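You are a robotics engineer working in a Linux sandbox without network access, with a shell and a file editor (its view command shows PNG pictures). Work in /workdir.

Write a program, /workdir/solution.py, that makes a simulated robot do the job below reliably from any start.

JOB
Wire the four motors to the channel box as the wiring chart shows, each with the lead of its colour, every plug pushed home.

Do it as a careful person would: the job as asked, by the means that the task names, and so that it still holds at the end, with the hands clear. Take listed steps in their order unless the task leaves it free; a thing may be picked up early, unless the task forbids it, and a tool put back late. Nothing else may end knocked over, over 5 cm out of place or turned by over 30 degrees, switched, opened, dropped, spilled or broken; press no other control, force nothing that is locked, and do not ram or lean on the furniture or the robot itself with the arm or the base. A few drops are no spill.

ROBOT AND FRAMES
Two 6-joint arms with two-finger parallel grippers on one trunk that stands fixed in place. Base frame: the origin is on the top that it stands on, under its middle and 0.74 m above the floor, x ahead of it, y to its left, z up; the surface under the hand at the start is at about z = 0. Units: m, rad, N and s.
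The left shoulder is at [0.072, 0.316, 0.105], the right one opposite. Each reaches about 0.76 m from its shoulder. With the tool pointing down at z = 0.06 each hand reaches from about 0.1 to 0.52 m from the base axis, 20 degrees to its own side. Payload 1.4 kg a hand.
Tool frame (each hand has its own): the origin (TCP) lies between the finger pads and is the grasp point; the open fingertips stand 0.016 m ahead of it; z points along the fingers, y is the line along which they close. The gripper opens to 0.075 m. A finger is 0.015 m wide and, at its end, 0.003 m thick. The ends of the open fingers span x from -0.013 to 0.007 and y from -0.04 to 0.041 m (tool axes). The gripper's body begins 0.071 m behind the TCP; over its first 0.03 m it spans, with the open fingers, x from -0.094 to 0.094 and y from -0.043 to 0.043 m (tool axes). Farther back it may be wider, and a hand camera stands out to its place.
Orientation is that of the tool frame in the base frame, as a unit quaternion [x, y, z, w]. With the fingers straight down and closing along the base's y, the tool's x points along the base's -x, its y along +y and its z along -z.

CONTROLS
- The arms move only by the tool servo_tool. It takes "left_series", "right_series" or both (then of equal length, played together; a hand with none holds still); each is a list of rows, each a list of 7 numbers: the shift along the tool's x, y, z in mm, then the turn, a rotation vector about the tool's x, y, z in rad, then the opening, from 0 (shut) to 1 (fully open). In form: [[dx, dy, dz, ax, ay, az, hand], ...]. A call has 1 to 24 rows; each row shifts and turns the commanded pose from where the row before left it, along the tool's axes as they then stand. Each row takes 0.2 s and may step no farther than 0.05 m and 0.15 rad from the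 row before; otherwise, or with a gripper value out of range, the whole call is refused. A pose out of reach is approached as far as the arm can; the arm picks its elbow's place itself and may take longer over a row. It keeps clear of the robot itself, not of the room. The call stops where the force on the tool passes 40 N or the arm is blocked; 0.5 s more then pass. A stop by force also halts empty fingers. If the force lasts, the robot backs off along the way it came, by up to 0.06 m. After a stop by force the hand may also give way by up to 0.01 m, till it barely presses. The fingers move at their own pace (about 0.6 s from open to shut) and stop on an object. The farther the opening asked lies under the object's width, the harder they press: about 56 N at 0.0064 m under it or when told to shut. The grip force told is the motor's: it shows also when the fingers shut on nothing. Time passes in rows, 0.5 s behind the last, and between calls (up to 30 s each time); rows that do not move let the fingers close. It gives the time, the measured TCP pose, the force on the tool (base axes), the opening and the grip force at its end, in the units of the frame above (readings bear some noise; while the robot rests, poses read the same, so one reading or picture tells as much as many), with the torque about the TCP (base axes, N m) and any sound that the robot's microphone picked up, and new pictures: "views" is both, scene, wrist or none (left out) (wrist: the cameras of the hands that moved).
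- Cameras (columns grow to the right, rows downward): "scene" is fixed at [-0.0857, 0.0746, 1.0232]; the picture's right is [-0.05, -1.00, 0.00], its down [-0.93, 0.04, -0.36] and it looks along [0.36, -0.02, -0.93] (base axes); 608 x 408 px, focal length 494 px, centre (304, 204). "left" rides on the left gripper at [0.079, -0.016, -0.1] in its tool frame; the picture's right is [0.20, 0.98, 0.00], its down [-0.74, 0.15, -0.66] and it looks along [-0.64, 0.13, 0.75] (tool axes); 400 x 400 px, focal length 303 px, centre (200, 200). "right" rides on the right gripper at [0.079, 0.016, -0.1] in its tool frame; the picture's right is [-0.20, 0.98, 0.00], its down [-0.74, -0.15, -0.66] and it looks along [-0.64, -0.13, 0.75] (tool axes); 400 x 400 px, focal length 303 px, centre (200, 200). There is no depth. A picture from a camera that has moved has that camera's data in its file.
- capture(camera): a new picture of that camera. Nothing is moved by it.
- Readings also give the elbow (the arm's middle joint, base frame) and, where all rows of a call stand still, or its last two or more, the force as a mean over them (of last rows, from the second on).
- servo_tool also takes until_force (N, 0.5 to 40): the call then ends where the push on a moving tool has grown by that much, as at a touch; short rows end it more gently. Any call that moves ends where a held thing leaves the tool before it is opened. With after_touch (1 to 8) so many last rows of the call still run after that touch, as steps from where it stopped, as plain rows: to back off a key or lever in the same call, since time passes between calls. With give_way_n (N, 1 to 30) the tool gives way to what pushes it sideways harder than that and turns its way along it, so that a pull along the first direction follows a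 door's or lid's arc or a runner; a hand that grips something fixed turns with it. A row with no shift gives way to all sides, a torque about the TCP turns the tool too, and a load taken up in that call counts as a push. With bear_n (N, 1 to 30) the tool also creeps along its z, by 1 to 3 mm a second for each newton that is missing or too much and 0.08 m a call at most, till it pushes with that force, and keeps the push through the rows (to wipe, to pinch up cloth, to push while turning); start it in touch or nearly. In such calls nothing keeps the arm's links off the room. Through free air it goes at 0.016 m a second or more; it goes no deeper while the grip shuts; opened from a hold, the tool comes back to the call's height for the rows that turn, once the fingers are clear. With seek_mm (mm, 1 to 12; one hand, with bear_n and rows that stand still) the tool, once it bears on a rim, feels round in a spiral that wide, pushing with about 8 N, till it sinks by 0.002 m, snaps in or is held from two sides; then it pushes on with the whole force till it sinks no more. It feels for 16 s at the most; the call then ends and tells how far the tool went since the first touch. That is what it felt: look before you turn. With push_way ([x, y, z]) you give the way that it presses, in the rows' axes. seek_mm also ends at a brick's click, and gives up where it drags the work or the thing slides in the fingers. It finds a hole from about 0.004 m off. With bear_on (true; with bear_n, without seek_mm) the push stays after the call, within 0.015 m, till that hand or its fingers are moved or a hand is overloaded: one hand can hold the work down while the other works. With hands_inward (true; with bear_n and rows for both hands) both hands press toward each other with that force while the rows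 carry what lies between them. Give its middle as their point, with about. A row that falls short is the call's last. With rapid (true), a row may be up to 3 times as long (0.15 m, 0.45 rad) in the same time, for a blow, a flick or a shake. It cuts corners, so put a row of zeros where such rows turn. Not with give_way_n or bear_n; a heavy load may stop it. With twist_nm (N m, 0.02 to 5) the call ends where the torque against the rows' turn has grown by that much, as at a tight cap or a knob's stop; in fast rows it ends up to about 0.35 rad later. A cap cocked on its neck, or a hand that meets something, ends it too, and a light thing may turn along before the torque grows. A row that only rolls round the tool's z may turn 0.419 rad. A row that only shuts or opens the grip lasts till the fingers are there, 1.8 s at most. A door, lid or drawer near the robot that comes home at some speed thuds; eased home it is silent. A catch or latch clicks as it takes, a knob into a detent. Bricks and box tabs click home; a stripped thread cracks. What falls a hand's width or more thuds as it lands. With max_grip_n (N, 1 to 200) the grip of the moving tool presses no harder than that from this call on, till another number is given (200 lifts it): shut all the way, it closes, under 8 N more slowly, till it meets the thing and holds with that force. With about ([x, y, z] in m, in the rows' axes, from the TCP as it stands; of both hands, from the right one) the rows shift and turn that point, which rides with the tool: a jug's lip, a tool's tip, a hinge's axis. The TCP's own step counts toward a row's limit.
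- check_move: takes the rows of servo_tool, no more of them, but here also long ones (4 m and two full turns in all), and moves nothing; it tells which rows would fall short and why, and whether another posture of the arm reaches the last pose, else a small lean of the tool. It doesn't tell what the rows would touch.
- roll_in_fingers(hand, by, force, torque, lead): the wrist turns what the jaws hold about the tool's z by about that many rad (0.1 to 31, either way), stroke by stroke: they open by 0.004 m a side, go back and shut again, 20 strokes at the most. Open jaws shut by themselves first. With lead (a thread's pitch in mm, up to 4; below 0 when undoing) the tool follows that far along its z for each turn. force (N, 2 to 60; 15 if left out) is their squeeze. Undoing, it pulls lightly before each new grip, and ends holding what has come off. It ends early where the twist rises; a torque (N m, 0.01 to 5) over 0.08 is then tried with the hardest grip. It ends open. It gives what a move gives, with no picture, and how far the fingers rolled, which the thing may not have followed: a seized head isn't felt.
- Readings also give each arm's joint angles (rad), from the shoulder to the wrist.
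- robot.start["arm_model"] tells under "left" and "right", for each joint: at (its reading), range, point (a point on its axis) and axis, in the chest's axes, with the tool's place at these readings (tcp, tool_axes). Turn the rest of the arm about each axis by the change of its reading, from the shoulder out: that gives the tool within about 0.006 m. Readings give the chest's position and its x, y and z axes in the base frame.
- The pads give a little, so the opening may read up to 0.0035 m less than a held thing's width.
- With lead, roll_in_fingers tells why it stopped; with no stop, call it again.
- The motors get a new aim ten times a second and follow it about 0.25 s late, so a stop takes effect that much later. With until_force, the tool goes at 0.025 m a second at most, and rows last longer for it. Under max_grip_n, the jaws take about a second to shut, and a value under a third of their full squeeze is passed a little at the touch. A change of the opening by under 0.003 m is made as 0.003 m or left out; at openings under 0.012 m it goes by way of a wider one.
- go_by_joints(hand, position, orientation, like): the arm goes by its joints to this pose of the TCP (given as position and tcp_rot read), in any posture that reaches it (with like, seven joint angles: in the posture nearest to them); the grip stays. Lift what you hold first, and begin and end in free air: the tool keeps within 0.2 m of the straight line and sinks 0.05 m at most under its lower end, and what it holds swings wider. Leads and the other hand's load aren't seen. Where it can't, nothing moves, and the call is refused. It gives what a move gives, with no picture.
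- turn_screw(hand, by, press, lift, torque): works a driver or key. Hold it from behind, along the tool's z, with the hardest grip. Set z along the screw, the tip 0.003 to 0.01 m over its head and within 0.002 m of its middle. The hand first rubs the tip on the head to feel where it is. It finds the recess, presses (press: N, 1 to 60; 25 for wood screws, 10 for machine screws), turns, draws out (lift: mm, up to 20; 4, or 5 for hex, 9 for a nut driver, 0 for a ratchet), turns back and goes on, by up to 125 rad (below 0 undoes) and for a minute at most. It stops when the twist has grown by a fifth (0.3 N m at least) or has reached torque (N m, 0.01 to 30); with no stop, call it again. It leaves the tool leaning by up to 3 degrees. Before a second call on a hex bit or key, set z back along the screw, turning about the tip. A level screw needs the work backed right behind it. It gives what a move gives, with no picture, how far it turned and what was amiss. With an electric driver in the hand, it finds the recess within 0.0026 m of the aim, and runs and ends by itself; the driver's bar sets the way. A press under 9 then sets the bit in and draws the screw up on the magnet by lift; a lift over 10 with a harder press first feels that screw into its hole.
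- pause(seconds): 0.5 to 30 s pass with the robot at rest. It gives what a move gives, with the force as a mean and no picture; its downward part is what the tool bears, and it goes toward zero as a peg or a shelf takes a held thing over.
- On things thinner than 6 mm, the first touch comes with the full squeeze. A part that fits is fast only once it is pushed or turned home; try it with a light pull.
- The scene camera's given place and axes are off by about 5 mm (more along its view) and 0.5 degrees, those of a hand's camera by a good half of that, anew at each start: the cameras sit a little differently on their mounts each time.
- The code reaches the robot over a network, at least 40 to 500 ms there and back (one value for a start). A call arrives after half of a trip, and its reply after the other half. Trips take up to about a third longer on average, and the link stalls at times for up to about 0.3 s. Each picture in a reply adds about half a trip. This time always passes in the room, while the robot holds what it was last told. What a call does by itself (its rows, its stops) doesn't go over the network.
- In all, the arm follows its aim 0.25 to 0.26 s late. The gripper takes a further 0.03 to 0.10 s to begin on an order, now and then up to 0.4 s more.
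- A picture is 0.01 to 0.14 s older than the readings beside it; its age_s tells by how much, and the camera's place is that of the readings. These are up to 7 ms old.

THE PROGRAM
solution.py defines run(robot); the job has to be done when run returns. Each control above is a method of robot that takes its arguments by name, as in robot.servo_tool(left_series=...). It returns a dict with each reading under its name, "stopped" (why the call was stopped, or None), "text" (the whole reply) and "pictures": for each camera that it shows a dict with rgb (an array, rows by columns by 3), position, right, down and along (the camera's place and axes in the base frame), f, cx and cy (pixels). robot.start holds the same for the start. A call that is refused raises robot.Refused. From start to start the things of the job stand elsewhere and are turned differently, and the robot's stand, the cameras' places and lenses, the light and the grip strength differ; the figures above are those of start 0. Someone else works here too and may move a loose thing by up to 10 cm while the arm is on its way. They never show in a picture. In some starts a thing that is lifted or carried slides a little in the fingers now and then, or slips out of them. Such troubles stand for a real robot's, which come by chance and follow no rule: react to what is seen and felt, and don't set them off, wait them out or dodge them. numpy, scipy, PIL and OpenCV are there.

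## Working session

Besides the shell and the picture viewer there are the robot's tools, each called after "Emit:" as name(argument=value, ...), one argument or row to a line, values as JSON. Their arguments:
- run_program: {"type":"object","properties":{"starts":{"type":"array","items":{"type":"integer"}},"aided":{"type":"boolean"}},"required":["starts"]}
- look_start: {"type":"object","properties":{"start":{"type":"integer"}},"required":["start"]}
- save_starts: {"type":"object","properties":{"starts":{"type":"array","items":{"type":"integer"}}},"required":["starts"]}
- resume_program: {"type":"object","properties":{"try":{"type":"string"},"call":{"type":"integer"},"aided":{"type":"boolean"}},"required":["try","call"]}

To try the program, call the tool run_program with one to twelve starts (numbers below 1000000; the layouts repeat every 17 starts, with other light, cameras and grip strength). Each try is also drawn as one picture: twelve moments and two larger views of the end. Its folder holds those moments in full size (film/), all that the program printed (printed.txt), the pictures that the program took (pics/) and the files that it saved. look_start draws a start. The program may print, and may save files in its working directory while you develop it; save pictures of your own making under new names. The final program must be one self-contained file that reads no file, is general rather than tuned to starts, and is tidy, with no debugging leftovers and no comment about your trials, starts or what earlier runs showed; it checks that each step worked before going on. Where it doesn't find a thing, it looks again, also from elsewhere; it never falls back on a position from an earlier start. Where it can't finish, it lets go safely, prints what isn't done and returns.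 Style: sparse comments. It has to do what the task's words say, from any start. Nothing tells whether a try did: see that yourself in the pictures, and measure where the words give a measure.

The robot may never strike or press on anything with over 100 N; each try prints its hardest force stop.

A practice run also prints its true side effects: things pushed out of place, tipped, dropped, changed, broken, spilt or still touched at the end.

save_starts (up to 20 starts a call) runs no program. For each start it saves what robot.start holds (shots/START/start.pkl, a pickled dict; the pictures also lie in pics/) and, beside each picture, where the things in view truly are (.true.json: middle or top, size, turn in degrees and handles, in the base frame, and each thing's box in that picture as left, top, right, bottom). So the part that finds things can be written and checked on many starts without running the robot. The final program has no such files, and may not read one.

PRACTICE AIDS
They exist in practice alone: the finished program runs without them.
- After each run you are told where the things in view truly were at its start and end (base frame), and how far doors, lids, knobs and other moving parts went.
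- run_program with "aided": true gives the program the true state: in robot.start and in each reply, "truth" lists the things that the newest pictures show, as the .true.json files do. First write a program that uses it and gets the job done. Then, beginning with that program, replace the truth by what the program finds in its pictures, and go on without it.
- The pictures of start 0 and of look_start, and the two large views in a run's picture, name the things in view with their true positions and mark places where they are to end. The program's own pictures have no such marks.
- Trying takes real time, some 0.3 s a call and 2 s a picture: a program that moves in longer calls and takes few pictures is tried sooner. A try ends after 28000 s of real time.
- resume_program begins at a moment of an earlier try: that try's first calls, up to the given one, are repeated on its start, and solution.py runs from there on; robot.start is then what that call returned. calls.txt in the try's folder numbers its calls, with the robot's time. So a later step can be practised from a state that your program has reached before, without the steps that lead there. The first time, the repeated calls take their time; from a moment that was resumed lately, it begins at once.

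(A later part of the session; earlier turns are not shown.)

```bash
cd /workdir && cat src/a_head.py src/b_arm.py src/c_vision.py
```

```text
"""Wires the motors of a test rig to its channel box as the wiring chart shows."""
import copy
import itertools
from collections import Counter, namedtuple

import cv2
import numpy as np
from scipy.linalg import block_diag
from scipy.ndimage import map_coordinates
from scipy.spatial.transform import Rotation

HANDS = ("left", "right")
UP = np.array([0.0, 0.0, 1.0])


class Setback(Exception):
    """A step did not work out; the job may go on after a fresh look."""


def rot(v):
    angle = np.linalg.norm(v)
    if angle < 1e-12:
        return np.eye(3)
    x, y, z = np.asarray(v) / angle
    k = np.array([[0, -z, y], [z, 0, -x], [-y, x, 0]])
    return np.eye(3) + np.sin(angle) * k + (1 - np.cos(angle)) * k @ k


def rotvec(R):
    return Rotation.from_matrix(R).as_rotvec()


def wrap(angle):
    return (angle + np.pi) % (2 * np.pi) - np.pi


def frame(p=(0, 0, 0), R=None):
    T = np.eye(4)
    T[:3, 3] = p
    if R is not None:
        T[:3, :3] = R
    return T


def inverse(T):
    return frame(-T[:3, :3].T @ T[:3, 3], T[:3, :3].T)


def apply(T, points):
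    return np.asarray(points) @ T[:3, :3].T + T[:3, 3]


def flat(x, y, z, yaw):
    return frame((x, y, z), rot(UP * yaw))


def tool_pose(p, yaw, pitch):
    """Fingers down, leaning by pitch toward the heading yaw; the camera looks that way too."""
    return frame(p, rot(UP * yaw) @ rot([0, np.pi - pitch, 0]))


def shifted(T, by):
    return frame(T[:3, 3] + by, T[:3, :3])


def heading(T):
    return np.arctan2(-T[0, 1], T[1, 1])


# ---------------------------------------------------------------- arms

class Kinematics:
    JOINTS = [0, 1, 3, 4, 5, 6]

    def __init__(self, start, hand):
        model, chest = start["arm_model"][hand], np.array(start["chest position"])
        self.rest, self.limits, points, axes = (
            np.array(model[key])[self.JOINTS] for key in ("at", "range", "point", "axis"))
        self.points = points + chest
        self.axes = axes / np.linalg.norm(axes, axis=1)[:, None]
        self.tool = frame(model["tcp"] + chest, Rotation.from_matrix(np.transpose(model["tool_axes"])).as_matrix())
        self.base = self.points[0]

    def chain(self, q):
        """The tool's pose and the joints' points and axes."""
        R, t, points, axes = np.eye(3), np.zeros(3), [], []
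        for point, axis, turn in zip(self.points, self.axes, q - self.rest):
            points.append(R @ point + t)
            axes.append(R @ axis)
            R = R @ rot(axis * turn)
            t = points[-1] - R @ point
        return frame(t, R) @ self.tool, np.array(points), np.array(axes)

    def pose(self, q):
        return self.chain(q)[0]

    def jacobian(self, q):
        T, points, axes = self.chain(q)
        return T, np.vstack([np.cross(axes, T[:3, 3] - points).T, axes.T])

    def solve(self, goal, seed=None):
        if seed is None:
            out = goal[:3, 3] - 0.18 * goal[:3, 2] - self.base
            bearing = np.arctan2(out[1], out[0])
            seed = [bearing * self.axes[0, 2], 0.3, 1.6, 1.1, 1.57, 0.0]
            roll = self.chain(np.array(seed))[2][5, 2]
            seed[5] = wrap(heading(goal) - bearing) * np.sign(roll)
        q, weight = np.array(seed), np.repeat([1, 0.2], 3)
        for _ in range(25):
            T, J = self.jacobian(q)
            error = weight * np.r_[goal[:3, 3] - T[:3, 3], rotvec(goal[:3, :3] @ T[:3, :3].T)]
            if np.linalg.norm(error) < 2e-5:
                return q
            J *= weight[:, None]
            step = np.linalg.solve(J.T @ J + 1e-5 * np.eye(6), J.T @ error)
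            q = q + step * min(1, 0.5 / np.abs(step).max())
        return None

    def margin(self, q):
        """How far the joints are from their limits and the elbow from being stretched."""
        if q is None:
            return -1.0
        return min((q - self.limits[:, 0]).min(), (self.limits[:, 1] - q).min(), (q[2] - 0.3) / 3)


class Arm:
    """Steers one arm by its joints, making up for their friction and for the offsets of their readings."""
    STIFFNESS = np.array([80, 80, 80, 13, 10, 10.0])
    FRICTION = np.array([8, 18, 20, 21, 17, 13]) * 1e-3

    def __init__(self, robot, hand):
        self.robot, self.hand = robot, hand
        self.kin = Kinematics(robot.start, hand)
        self.offset = np.zeros(6)
        self.band = np.array([-self.FRICTION, self.FRICTION])
        self.opening, self.sounds = 1.0, []
        self.take(robot.start)
        self.command, self.aim, self.adrift = self.read_pose, self.q, True

    def take(self, reply):
        hand = self.hand
        angles = np.array(reply[hand + "_joint angles"])[Kinematics.JOINTS]
        self.read_pose = frame(reply[hand + "_position"], self.kin.pose(angles)[:3, :3])
        refined = self.kin.solve(self.read_pose, angles)
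        self.q = angles if refined is None else refined
        self.gap = reply[hand + "_finger_gap"]
        self.reply = reply
        if reply.get("heard"):
            self.sounds.append(str(reply["heard"]))

    @property
    def pose(self):
        return self.kin.pose(self.q + self.offset)

    def joints_for(self, goal, seed=None):
        q = self.kin.solve(goal, None if seed is None else seed + self.offset)
        return None if q is None else q - self.offset

    def send(self, aims, rest=2, **options):
        """Plays joint aims as rows; False if the robot stopped or fell short on the way."""
        rows = []
        for aim in aims:
            goal = self.kin.pose(aim)
            shift, turn = goal[:3, 3] - self.command[:3, 3], rotvec(self.command[:3, :3].T @ goal[:3, :3])
            count = int(max(np.linalg.norm(shift) / 0.045, np.linalg.norm(turn) / 0.14)) + 1
            for k in range(count):
                R = self.command[:3, :3] @ rot(turn * k / count)
                rows.append(np.r_[R.T @ shift * 1000 / count, turn / count, self.opening].tolist())
            self.command, self.aim = goal, aim
        rows += [[0.0] * 6 + [self.opening]] * rest
        for k in range(0, len(rows), 24):
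            self.take(self.robot.servo_tool(**{self.hand + "_series": rows[k:k + 24]}, **options))
            if self.reply["stopped"] or "out of reach" in self.reply["text"]:
                self.command, self.aim, self.adrift = self.read_pose, self.q, True
                return False
        return True

    def anchor(self):
        """Rows are relative, so after a stop one absolute move tells the commanded pose again."""
        if self.adrift:
            self.take(self.robot.go_by_joints(
                hand=self.hand, position=self.command[:3, 3].tolist(), like=self.reply[self.hand + "_joint angles"],
                orientation=Rotation.from_matrix(self.command[:3, :3]).as_quat().tolist()))
            self.adrift = False

    def follow(self, path, rest=2, learn=True):
        """Runs through joint readings, with each aim led ahead by the joint's friction."""
        path = np.array([self.q, *path])
        speed = np.diff(path, axis=0)
        way = np.clip(np.vstack([speed, speed[-1:]]) * len(speed) / 0.002, -1, 1)
        aims = path + self.band.mean(0) + way * (self.band[1] - self.band[0]) / 2
        before = self.q
        if not self.send(aims, rest):
            return False
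        lag = aims[-1] - self.q
        if learn and rest >= 2:
            for side, sign in enumerate((-1, 1)):
                moved = (sign * way[-1] >= 1) & (sign * (self.q - before) > 0.004) & (abs(lag) < 0.06)
                self.band[side, moved] += 0.4 * (lag - self.band[side])[moved]
        return True

    def load(self, q):
        """The force on the tool that would explain how far the arm is from the joint readings it was sent to."""
        J = self.kin.jacobian(self.q + self.offset)[1][:3] / (self.STIFFNESS * self.FRICTION)
        return np.linalg.solve(J @ J.T + 0.01 * np.eye(3), J @ ((self.q - q) / self.FRICTION))

    def line(self, start, goal, seed, step=0.035):
        """Joint readings along a straight line, or None where it leaves the arm's range."""
        end = self.joints_for(goal)
        if self.kin.margin(end) < 0.03:
            return None
        joints = self.kin.chain(end)[2][:, 2] * (end - seed)
        swing = np.sign(self.kin.axes[0, 2]) * (end - seed)[0] + joints[5]
        swing += wrap(heading(goal) - heading(start) - swing)
        lean = rotvec(start[:3, :3].T @ rot(-UP * swing) @ goal[:3, :3])
        shift = goal[:3, 3] - start[:3, 3]
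        count = int(max(np.linalg.norm(shift) / step, (abs(swing) + np.linalg.norm(lean)) / 0.12)) + 1
        path = [seed]
        for t in np.arange(1, count + 1) / count:
            R = rot(UP * swing * t) @ start[:3, :3] @ rot(lean * t)
            path.append(self.joints_for(frame(start[:3, 3] + shift * t, R), path[-1]))
            if self.kin.margin(path[-1]) < 0.03 or np.abs(path[-1] - path[-2]).max() > 0.45:
                return None
        return path[1:]

    def move(self, goal, step=0.035, **options):
        path = self.line(self.pose, goal, self.q, step)
        if path is None:
            raise Setback("a pose is out of reach")
        if not self.follow(path, **options):
            raise Setback("the arm was stopped")

    def set_opening(self, opening):
        self.opening = opening
        self.send([])

    def shut(self):
        """Closes gently, so that the thing can settle between the fingers, and then firmly."""
        self.opening = 0.0
        for force in (20, 200):
            self.send([], max_grip_n=force)

# ---------------------------------------------------------------- pictures and outlines

def camera_pose(data):
    axes = np.transpose([data["right"], data["down"], data["along"]])
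    return frame(data["position"], Rotation.from_matrix(axes).as_matrix())


def nudged(T, x):
    """T shifted by x[:3] and turned about its own origin by x[3:]."""
    return frame(T[:3, 3] + x[:3], rot(x[3:]) @ T[:3, :3])


def corners(low, high):
    return np.array([(x, y, z) for x in (low[0], high[0]) for y in (low[1], high[1]) for z in (low[2], high[2])])


def sample(image, uv):
    return map_coordinates(image, [uv[..., 1], uv[..., 0]], order=1, mode="nearest")


def disc(radius):
    return cv2.getStructuringElement(cv2.MORPH_ELLIPSE, (2 * radius + 1, 2 * radius + 1))


def finger_parts(gap):
    """Convex pieces of the two fingers, in the tool frame."""
    knee = [(5.7, 0, -10.7), (5.7, 7.4, -10.7), (-15, 0, 5.6)]
    tip = knee + [(5.7, 0, 16), (5.7, 2.7, 16), (-5.1, 0, 16)]
    shank = knee + [(5.7, 25.1, -53), (5.7, 25.1, -72), (5.7, 0, -72), (-51, 0, -47.5)]
    return [(np.array(part) * 1e-3 + [0, gap / 2, 0]) * [1, side, 1] for side in (1, -1) for part in (tip, shank)]


class Picture:
    def __init__(self, data, pose=None):
        rgb = cv2.GaussianBlur(data["rgb"].astype(np.float32), (0, 0), 0.6)
        self.grey = rgb.mean(2)
        lit = (self.grey > np.percentile(self.grey, 45)) & (rgb.max(2) < 250)
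        self.rgb = rgb / np.median(rgb[lit] / self.grey[lit, None], 0)
        self.f, self.centre = data["f"], np.array([data["cx"], data["cy"]]) - 0.5
        self.pose = camera_pose(data) if pose is None else pose
        self.free = np.ones(self.grey.shape, np.float32)

    def pixels(self, points):
        """Pixels of points given in the camera's frame."""
        return points[..., :2] / np.maximum(points[..., 2:], 0.01) * self.f + self.centre

    def project(self, points):
        return self.pixels(apply(inverse(self.pose), points))

    def on_plane(self, uv, z):
        rays = np.c_[(uv - self.centre) / self.f, np.ones(len(uv))] @ self.pose[:3, :3].T
        return self.pose[:3, 3] + rays * (z - self.pose[2, 3]) / np.minimum(rays[:, 2:], -0.02)

    def shows(self, uv):
        inside = (uv > 2).all(-1) & (uv < np.array(self.grey.shape[::-1]) - 3).all(-1)
        return inside & (sample(self.free, uv) > 0.9)

    def area(self, T, parts, margin):
        """The pixels of convex parts; T leads from their frame to the camera's."""
        mask = np.zeros(self.grey.shape, np.uint8)
        for part in parts:
            hull = cv2.convexHull(np.round(self.pixels(apply(T, part)) * 8).astype(np.int32))
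            cv2.fillConvexPoly(mask, hull, 1, shift=3)
        return cv2.dilate(mask, disc(margin)) > 0

    def cover(self, T, parts, margin=2):
        self.free = self.free * ~self.area(T, parts, margin)

    def chroma(self, colour):
        k = ("red", "green", "blue").index(colour)
        return self.rgb[..., k] - np.delete(self.rgb, k, 2).max(2)

    def tint(self, colour):
        """How strongly each pixel leans to red, green or blue, whatever its brightness."""
        return self.chroma(colour) / (self.rgb.max(2) + 12)

    def silhouette(self, T, parts, spacing):
        """Points on the outline of convex parts, with its outward normals in the picture."""
        corner_uv = [self.pixels(apply(T, part)).astype(np.float32) for part in parts]
        hulls = [cv2.convexHull(uv, returnPoints=False)[:, 0] for uv in corner_uv]
        points, normals = [], []
        for part, uv, hull in zip(parts, corner_uv, hulls):
            others = [other[order] for other, order in zip(corner_uv, hulls) if other is not uv]
            for i, j in zip(hull, np.roll(hull, -1)):
                along = uv[j] - uv[i]
                length = np.linalg.norm(along)
                if length < 1.5:
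                    continue
                normal, count = np.array([along[1], -along[0]]) / length, int(length / spacing) + 1
                for t in (np.arange(count) + 0.5) / count:
                    outside = (uv[i] + along * t + normal * 1.5).tolist()
                    if all(cv2.pointPolygonTest(other, outside, False) < 0 for other in others):
                        points.append(part[i] + (part[j] - part[i]) * t)
                        normals.append(normal)
        return np.reshape(points, (-1, 3)), np.reshape(normals, (-1, 2))


class OutlineFit:
    """Fits a model's edges to a picture.

    place(x) leads from the model's frame to the camera's, and x has the covariance spread.
    marks(T) gives points on the model's edges, the ways in which image rises there, and their errors in pixels.
    All edges may lie up to about BLOOM pixels toward their dark or bright side.
    """
    BLOOM = 0.3

    def __init__(self, picture, image, place, marks, spread, least_rise):
        self.picture, self.image, self.place, self.marks = picture, image, place, marks
        self.spread, self.least_rise = spread, least_rise
        self.x = np.zeros(len(spread))

    @property
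    def pose(self):
        return self.picture.pose @ self.place(self.x)

    def lay(self, x):
        T = self.place(x)
        points, normals, errors = self.marks(T)
        return points, self.picture.pixels(apply(T, points)), normals, errors

    def slopes(self, points, uv):
        moved = [self.picture.pixels(apply(self.place(self.x + step), points)) for step in 1e-5 * np.eye(len(self.x))]
        return (np.stack(moved, -1) - uv[..., None]) / 1e-5

    def search(self, span, trials):
        """Finds a first guess by sliding a number of likely outlines over the picture."""
        smooth = cv2.GaussianBlur(self.image, (0, 0), 1.5)
        gy, gx = np.gradient(smooth)
        rises = [np.pad(np.clip((gx * np.cos(a) + gy * np.sin(a)) / self.least_rise, -1, 1) * self.picture.free, span)
                 for a in np.arange(12) * np.pi / 6]
        random, best, size = np.random.default_rng(0), -np.inf, 2 * span + 1
        for trial in range(trials):
            x = random.multivariate_normal(np.zeros(len(self.x)), self.spread) * (trial > 0)
            if trial > 0.6 * trials:
                x = 0.95 * self.x + 0.3 * x
            points, uv, normals, _ = self.lay(x)
            inside = (uv > 0).all(1) & (uv < np.array(self.image.shape[::-1]) - 1).all(1)
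            ways = np.round(np.arctan2(normals[:, 1], normals[:, 0]) * 6 / np.pi).astype(int) % 12
            score = np.zeros((size, size), np.float32)
            for (u, v), way in zip(np.round(uv[inside]).astype(int), ways[inside]):
                score += rises[way][v:v + size, u:u + size]
            if inside.any() and score.max() / len(uv) > best:
                best, self.x = score.max() / len(uv), x
                found = points[inside], uv[inside], np.array(np.unravel_index(score.argmax(), score.shape)[::-1]) - span
        if best > -np.inf:
            for _ in range(3):
                uv = self.picture.pixels(apply(self.place(self.x), found[0]))
                J = self.slopes(found[0], uv).reshape(-1, len(self.x))
                weight = np.linalg.inv(self.spread) * len(uv)
                miss = (found[1] + found[2] - uv).ravel()
                self.x = self.x + np.linalg.solve(J.T @ J + weight, J.T @ miss - weight @ self.x)
        return self

    def edges(self, uv, normals, reach):
        steps = np.arange(-reach - 2, reach + 2.01, 0.25)
        line = uv[:, None] + normals[:, None] * steps[:, None]
        values, clear = sample(self.image, line), self.picture.shows(line)
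        rise, steps = (values[:, 8:] - values[:, :-8]) * (clear[:, 8:] & clear[:, :-8]), steps[4:-4]
        peak = (rise * (1 - 0.3 * (steps / reach) ** 2) * (abs(steps) <= reach)).argmax(1)
        top = rise[np.arange(len(uv)), peak]
        weight = np.maximum(rise - 0.6 * top[:, None], 0) * (abs(steps - steps[peak, None]) <= 2)
        return (weight * steps).sum(1) / (weight.sum(1) + 1e-9), top > self.least_rise

    def refine(self, reaches):
        """Afterwards seen counts the marks in view, and share tells how many of them lie on an edge."""
        prior = block_diag(np.linalg.inv(self.spread), self.BLOOM ** -2)
        for reach in reaches:
            points, uv, normals, errors = self.lay(self.x)
            shown = self.picture.shows(uv + 1.5 * normals) & self.picture.shows(uv - 1.5 * normals)
            points, uv, normals, errors = points[shown], uv[shown], normals[shown], errors[shown]
            offsets, found = self.edges(uv, normals, reach)
            J, step = np.c_[(self.slopes(points, uv) * normals[..., None]).sum(1), np.ones(len(uv))], np.zeros(len(prior))
            for _ in range(6):
                miss = (offsets - J @ step) / np.maximum(errors, reach / 3)
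                weight = found / np.maximum(errors, reach / 4) ** 2 / (1 + miss ** 2)
                normal = J.T @ (weight[:, None] * J) + prior
                step = np.linalg.solve(normal, J.T @ (weight * offsets) - prior[:, :-1] @ self.x)
            self.x = self.x + step[:-1]
        self.points, self.misses = points, np.where(found, offsets - J @ step, np.inf)
        self.seen, self.remaining = len(points), np.linalg.inv(normal)[:-1, :-1]
        self.share = (abs(self.misses) < 0.7 + errors / 2).sum() / max(self.seen, 1)
        return self


class HandCamera:
    """The camera of an arm, with its place on the hand measured from the outline of the fingers."""
    RAIL = corners((-0.05, -0.1, -0.08), (0.012, 0.1, -0.066))

    def __init__(self, arm, start):
        self.arm = arm
        self.mount = inverse(arm.read_pose) @ camera_pose(start["pictures"][arm.hand])
        self.spread = np.diag([0.004] * 3 + [0.004] * 3) ** 2
        self.sightings = 0

    def measure_mount(self, picture):
        def marks(T):
            points, normals = picture.silhouette(T, finger_parts(self.arm.gap), 5)
            low = points[:, 2] > -0.04
            return points[low], normals[low], np.full(low.sum(), 0.7)

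        fit = OutlineFit(picture, np.sqrt(picture.grey), lambda x: inverse(nudged(self.mount, x)), marks,
                         self.spread, 0.4)
        fit = fit.refine((3, 2, 2)) if self.sightings else fit.search(24, 12).refine((6, 4, 3, 2, 2))
        if fit.share > 0.7:
            self.mount, self.spread = nudged(self.mount, fit.x), fit.remaining + 1e-8 * np.eye(6)
            self.sightings += 1

    def look(self):
        self.arm.send([], rest=1, views="wrist")
        picture = Picture(self.arm.reply["pictures"][self.arm.hand])
        if self.sightings < 3 and self.arm.gap > 0.06:
            self.measure_mount(picture)
        picture.pose = self.arm.pose @ self.mount
        picture.cover(inverse(self.mount), finger_parts(self.arm.gap) + [self.RAIL], 1 if self.sightings else 12)
        return picture
```

```bash
cd /workdir && cat src/d_rig.py src/e_plug.py
```

```text
# ---------------------------------------------------------------- the rig

class Rig:
    """Keeps the rig's pose and the offsets of the arms' joint readings, both measured from pictures of the rig.

    The rig's frame has its origin on the table under the middle of the socket face, with x into the sockets.
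    """
    SOCKETS = {"FAN": 0.205, "LEFT": 0.13, "1": 0.06, "2": 0.02, "3": -0.02, "4": -0.06, "RIGHT": -0.13, "WINCH": -0.205}
    SOCKET_HEIGHT, SOCKET_RADIUS = 0.028, 0.003
    PLATE = np.array([(0.0007, -0.245, 0.0002), (0.085, 0.245, 0.012)])
    BOXES = np.array([[(0.0007, y - 0.0297, 0.0135), (0.07, y + 0.0297, 0.0465)] for y in (0.205, 0.13, -0.13, -0.205)]
                     + [[(0.0007, -0.0857, 0.0138), (0.074, 0.0857, 0.0545)]])
    JOINT_ERRORS = np.radians([0.8, 0.8, 0.8, 2.5, 2.5, 2.5])
    VIEW_ERRORS = np.array([0.001] * 3 + [0.006] * 3)

    def __init__(self, arms):
        self.arms, self.place, self.taken = arms, np.zeros(3), set()
        self.known, self.lost, self.rolls = False, True, dict.fromkeys(self.SOCKETS, 0.0)
        self.spread = np.diag(np.r_[self.JOINT_ERRORS, self.JOINT_ERRORS, 0, 0, 0]) ** 2
        self.edges = self.list_edges()

    @property
    def pose(self):
        return flat(self.place[0], self.place[1], 0, self.place[2])

    def socket(self, name):
        return np.array([0, self.SOCKETS[name], self.SOCKET_HEIGHT])

    def seat(self, name, roll=None):
        """The pose of a plug that is home in a socket."""
        return frame(self.socket(name) - [Plug.HALF[0], 0, 0], rot([self.rolls[name] if roll is None else roll, 0, 0]))

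    def hems_in(self, pose):
        """Whether fingers set down at a pose would strike a plug that is home."""
        return any(np.linalg.norm((self.pose @ self.seat(name) - pose)[:2, 3]) < 0.04 for name in self.taken)

    def list_edges(self):
        """Rows of point, direction, brighter side, error in pixels and socket number."""
        rows = []

        def edge(a, b, bright, error):
            a, b = np.array(a), np.array(b)
            count = int(np.linalg.norm(b - a) / 0.009) + 1
            rows.extend([*(a + (b - a) * t), *(b - a), *bright, error, -1] for t in np.arange(1, count + 1) / (count + 1))

        for (front, right, low), (back, left, top) in self.BOXES:
            edge((front, right, low), (front, left, low), UP, 1.5)
            edge((front, right, top), (front, left, top), UP, 0.7)
            for y, inward in ((right, 1), (left, -1)):
                edge((front, y, low), (front, y, top), (0, inward, 0), 1.5)
                edge((front, y, top), (back, y, top), (0, inward, 0), 1.2)
        (front, right, low), (_, left, top) = self.PLATE
        edge((front, right, low), (front, left, low), -UP, 0.9)
        for y in (right, left):
            edge((front, y, low), (front, y, top), (0, y, 0), 1.5)
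        for k, name in enumerate(self.SOCKETS):
            for a in np.arange(10) * np.pi / 5:
                out = np.array([0, np.cos(a), np.sin(a)])
                rows.append([*(self.socket(name) + out * self.SOCKET_RADIUS), 0, -out[2], out[1], *out, 0.5, k])
        return np.array(rows)

    def marks(self, picture, T):
        taken = [k for k, name in enumerate(self.SOCKETS) if name in self.taken]
        rows = self.edges[~np.isin(self.edges[:, 10], taken)]
        sight = inverse(T)[:3, 3] - rows[:, :3] + 1e-9
        entry = (self.BOXES[:, None] + [[0.001], [-0.001]] - rows[None, :, None, :3]) / sight[None, :, None]
        near, far = entry.min(2).max(2), entry.max(2).min(2)
        rows = rows[~((near < far) & (far > 0)).any(0) & (apply(T, rows[:, :3])[:, 2] > 0.04)]
        uv, along, bright = (picture.pixels(apply(T, rows[:, :3] + 1e-4 * way)) for way in (0, rows[:, 3:6], rows[:, 6:9]))
        normals = (along - uv)[:, ::-1] * [1, -1]
        normals *= (np.sign(((bright - uv) * normals).sum(1)) / (np.linalg.norm(normals, axis=1) + 1e-12))[:, None]
        return rows[:, :3], normals, rows[:, 9]

    def doubt(self, shift, turn):
        self.spread[12:, 12:] += np.diag([shift, shift, turn]) ** 2

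    def match(self, arm, picture, span, trials):
        """Fits the rig's edges; also tells how the view depends on the joint offsets and on the rig's place."""
        eye, expected, rig = picture.pose[:3, 3], picture.pose, self.pose
        for name in self.taken:
            picture.cover(inverse(expected) @ rig @ self.seat(name), Plug.PARTS, 4)
        _, points, axes = arm.kin.chain(arm.q + arm.offset)
        first, H = 6 * HANDS.index(arm.hand), np.zeros((6, 15))
        H[:, first:first + 6] = np.vstack([np.cross(axes, eye - points).T, axes.T])
        H[:2, 12:14] = -np.eye(2)
        H[:, 14] = -np.r_[np.cross(UP, eye - rig[:3, 3]), UP]
        fit = OutlineFit(picture, np.sqrt(picture.grey), lambda x: inverse(nudged(expected, x)) @ rig,
                         lambda T: self.marks(picture, T), H @ self.spread @ H.T + np.diag(self.VIEW_ERRORS ** 2), 0.3)
        if span:
            fit.search(span, trials)
        fit.refine((6, 4, 3, 2, 2))
        on_sockets = np.hypot(fit.points[:, 0], fit.points[:, 2] - self.SOCKET_HEIGHT) < 1.01 * self.SOCKET_RADIUS
        if fit.seen < 30 or (on_sockets.sum() > 5 and np.median(abs(fit.misses[on_sockets])) > 1.5):
            fit.share = 0
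        return fit, H

    def accept(self, picture, fit, H):
        gain = self.spread @ H.T @ np.linalg.inv(fit.spread)
        change = gain @ fit.x
        self.spread = self.spread - gain @ (fit.spread - fit.remaining) @ gain.T
        for k, hand in enumerate(HANDS):
            self.arms[hand].offset = self.arms[hand].offset + change[6 * k:6 * k + 6]
        self.place = self.place + change[12:]
        picture.pose, self.known, self.lost = self.pose @ inverse(fit.place(fit.x)), True, False

    def measure(self, arm, picture, span=0, trials=1, least=0.55):
        """Corrects the picture's pose, the rig's and the arm's offsets; False if the rig is not where expected."""
        fit, H = self.match(arm, picture, span, trials)
        note('rig', fit)
        if fit.share >= least:
            self.accept(picture, fit, H)
        return fit.share >= least

    def guesses(self, picture):
        """Where the rig may stand, judged by patches with the pale green of the channel box."""
        tint = picture.tint("green")
        pale = (tint > 0.08) & (tint < 0.33) & (picture.grey > 0.5 * np.median(picture.grey)) & (picture.free > 0)
        pale = cv2.morphologyEx(pale.astype(np.uint8), cv2.MORPH_OPEN, disc(2))
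        count, labels = cv2.connectedComponents(cv2.morphologyEx(pale, cv2.MORPH_CLOSE, disc(2)))
        found = []
        for k in range(1, count):
            points = picture.on_plane(np.argwhere(labels == k)[:, ::-1], 0.016)
            front, aside = np.percentile(points[:, 0], 4), np.median(points[points[:, 0] <= np.median(points[:, 0]), 1])
            if len(points) > 100 and 0.2 < front < 0.55 and abs(aside) < 0.5:
                found.append((len(points), front, aside))
        return [np.array([x, y, 0.0]) for _, x, y in sorted(found, reverse=True)]

    def find(self, arm, picture):
        """Looks for the rig anywhere in the picture."""
        before, matches = (self.place, self.spread.copy()), []
        self.spread[12:], self.spread[:, 12:] = 0, 0
        self.doubt(0.02, 0.05)
        for guess in self.guesses(picture)[:1]:
            for aside in (0, 0.03, -0.03, 0.06, -0.06):
                self.place = guess + [0, aside, 0]
                matches.append((self.place, *self.match(arm, picture, 30, 30)))
        if not any(fit.share > 0.72 and fit.seen > 100 for _, fit, _ in matches):
            self.place, self.spread = before
            return False
        self.place, fit, H = max(matches, key=lambda match: match[1].share * match[1].seen ** 0.5)
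        self.accept(picture, fit, H)
        return True


# ---------------------------------------------------------------- plugs and the chart

COLOURS = ("red", "black", "green", "blue")


def cone(*rings):
    turns = np.arange(12) * np.pi / 6
    return np.array([(x, radius * np.cos(a), radius * np.sin(a)) for x, radius in rings for a in turns])


class Plug:
    """A plug's frame lies in the middle of its body, with x toward the pin."""
    HALF = np.array([0.0126, 0.0058, 0.0058])
    TIP = np.array([0.0215, 0, 0])
    BODY = np.vstack([corners(-half, half) for half in HALF - 0.0012 * (1 - np.eye(3))])
    PARTS = [BODY, cone((-0.0126, 0.004), (-0.0238, 0.0024)), cone((-0.0238, 0.0019), (-0.036, 0.0019))]
    LYING = (0.004, 0.004, 0.002, 0.15, 0.07, 0.2)
    SEATED = (0.002, 0.0005, 0.0005, 0.15, 0.04, 0.04)


def bearing(plug):
    return np.arctan2(plug[1, 0], plug[0, 0])


def level(plug, table=0.0):
    return flat(plug[0, 3], plug[1, 3], table + Plug.HALF[2], bearing(plug))


def colour_mask(picture, colour):
    if colour != "black":
        return (picture.tint(colour) > 0.24) & (picture.free > 0)
    around = cv2.morphologyEx(picture.grey, cv2.MORPH_CLOSE, np.ones((61, 61), np.uint8))
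    return (picture.grey < 0.58 * around) & (np.ptp(picture.rgb, axis=2) < 0.3 * picture.grey + 6) & (picture.free > 0)


def plug_outline(picture, colour, pose, errors, spacing=2.5):
    """Prepares the fit of a plug that is expected at pose, with errors along and about its own axes."""
    def marks(T):
        points, normals = picture.silhouette(T, Plug.PARTS, spacing)
        firm = points[:, 0] > -0.035
        return points[firm], -normals[firm], np.where(points[firm, 0] < -0.024, 2.5, 0.6)

    if colour == "black":
        image = -4 * np.log(picture.rgb.max(2) + 5)
    else:
        image = picture.chroma(colour) / 15
    expected = inverse(picture.pose) @ pose
    return OutlineFit(picture, image, lambda x: expected @ frame(x[:3], rot(x[3:])), marks, np.diag(errors) ** 2, 0.45)


def fit_lying(picture, colour, poses, span):
    """The best fit of a lying plug near one of the poses; its cord may have rolled it."""
    fits = [(plug_outline(picture, colour, level(pose) @ frame(R=rot([roll, 0, 0])), Plug.LYING)
             .search(span, 12).refine((5, 3, 2, 2)), abs(roll)) for pose in poses for roll in (0, 0.52, -0.52)]
    return max(fits, key=lambda entry: entry[0].share - 0.1 * entry[1])[0]


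def has_colour(fit, colour):
    return colour_mask(fit.picture, colour)[fit.picture.area(fit.place(fit.x), [Plug.BODY], 0)].mean() > 0.45


def is_plug(fit, colour, least):
    """Whether at least this share of a fit lies on edges, and its body is in view and of the colour."""
    in_view = fit.picture.shows(fit.picture.pixels(apply(fit.place(fit.x), Plug.BODY))).mean()
    return fit.share > least and fit.seen > 22 and in_view > least and has_colour(fit, colour)


def find_plugs(picture, colour, wanted):
    """Poses of the plugs of one colour that lie on the table, at points for which wanted is true."""
    mask = colour_mask(picture, colour)
    points = picture.on_plane(np.argwhere(mask)[:, ::-1], Plug.HALF[2])
    ranges = apply(inverse(picture.pose), points)[:, 2]
    radii = cv2.distanceTransform(mask.astype(np.uint8), cv2.DIST_L2, 5)[mask] * ranges / picture.f
    left, found = (radii > 0.0042) & (ranges < 0.42) & wanted(points), []
    while left.any():
        k = np.argmax(radii * left)
        left &= np.linalg.norm(points - points[k], axis=1) > max(0.014, 2 * radii[k])
        if radii[k] > 0.012:
            continue
        span = int(0.012 * picture.f / ranges[k])
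        rough = [plug_outline(picture, colour, flat(*points[k], yaw), (0.003, 0.003, 1e-4, 1e-3, 1e-3, 1.0)).search(span, 30)
                 for yaw in (0, np.pi)]
        fit = fit_lying(picture, colour, [fit.pose @ flat(0, 0, 0, turn) for fit in rough for turn in (0, np.pi)], span // 2)
        note('plugfit', fit, colour)
        if is_plug(fit, colour, 0.73) and wanted(fit.pose[None, :3, 3])[0]:
            left &= np.linalg.norm(apply(inverse(fit.pose), points) / [2, 1, 1], axis=1) > 0.012
            if all(np.linalg.norm(fit.pose[:3, 3] - other[:3, 3]) > 0.01 for other in found):
                found.append(fit.pose)
    return found


def trace_cord(picture, colour, plug):
    """Poses along the cord behind a lying plug, with x toward the plug."""
    points = picture.on_plane(np.argwhere(colour_mask(picture, colour))[:, ::-1], 0.004)
    poses = [plug @ frame((-0.025, 0, 0))]
    for _ in range(10):
        x, y, _ = apply(inverse(poses[-1]), points).T
        onward = (abs(np.hypot(x, y) - 0.015) < 0.002) & (x < -0.011)
        if onward.sum() < 3:
            break
        x, y = np.median(x[onward]), np.median(y[onward])
        poses.append(poses[-1] @ flat(x, y, 0, np.arctan2(-y, -x)))
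    return poses[1:]


def clutter(picture, plugs=(), colours=COLOURS):
    """Points of the table that leads cover, apart from the given plugs, and the area of each."""
    mask = np.any([colour_mask(picture, colour) for colour in colours], 0)
    for plug in plugs:
        mask &= ~picture.area(inverse(picture.pose) @ plug, Plug.PARTS, 3)
    points = picture.on_plane(np.argwhere(mask)[:, ::-1], 0.004)
    return points, (apply(inverse(picture.pose), points)[:, 2] / picture.f) ** 2


def crowding(plug, points, areas):
    """How much lies where the fingers would go, in lengths of cord."""
    x, y, _ = apply(inverse(plug), points).T
    return areas[(abs(x) < 0.018) & (abs(y) < 0.02)].sum() / 0.004


def read_chart(picture):
    """The two sockets of each colour, from the row of eight dots at which the chart's wires end; else None."""
    darkest = picture.rgb.min(2)
    ink = (darkest < 0.62 * cv2.morphologyEx(darkest, cv2.MORPH_CLOSE, disc(9))) & (picture.free > 0)
    fine = cv2.resize(ink.astype(np.float32), None, fx=2, fy=2, interpolation=cv2.INTER_CUBIC) > 0.5
    thickness = cv2.distanceTransform(fine.astype(np.uint8), cv2.DIST_L2, 5) / 2
    tints = {colour: picture.tint(colour) for colour in COLOURS if colour != "black"}
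    for radius in np.arange(4.4, 2.3, -0.2):
        dots = cv2.connectedComponentsWithStats((thickness > radius).astype(np.uint8))[3][1:] / 2 - 0.25
        dots = dots[np.argsort(-dots @ picture.pose[1, :2])]
        for first, last in itertools.combinations(range(len(dots)), 2):
            along, between = dots[last] - dots[first], dots[first:last + 1]
            row = between[abs((between - dots[first]) @ [along[1], -along[0]]) < 2 * np.linalg.norm(along)]
            if len(row) != len(Rig.SOCKETS):
                continue
            wiring = {colour: [] for colour in COLOURS}
            for name, dot in zip(Rig.SOCKETS, row):
                strength, colour = max((sample(tint, dot[None])[0], colour) for colour, tint in tints.items())
                wiring[colour if strength > 0.16 else "black"].append(name)
            if all(sorted(name.isdigit() for name in ends) == [False, True] for ends in wiring.values()):
                return wiring
    return None
```

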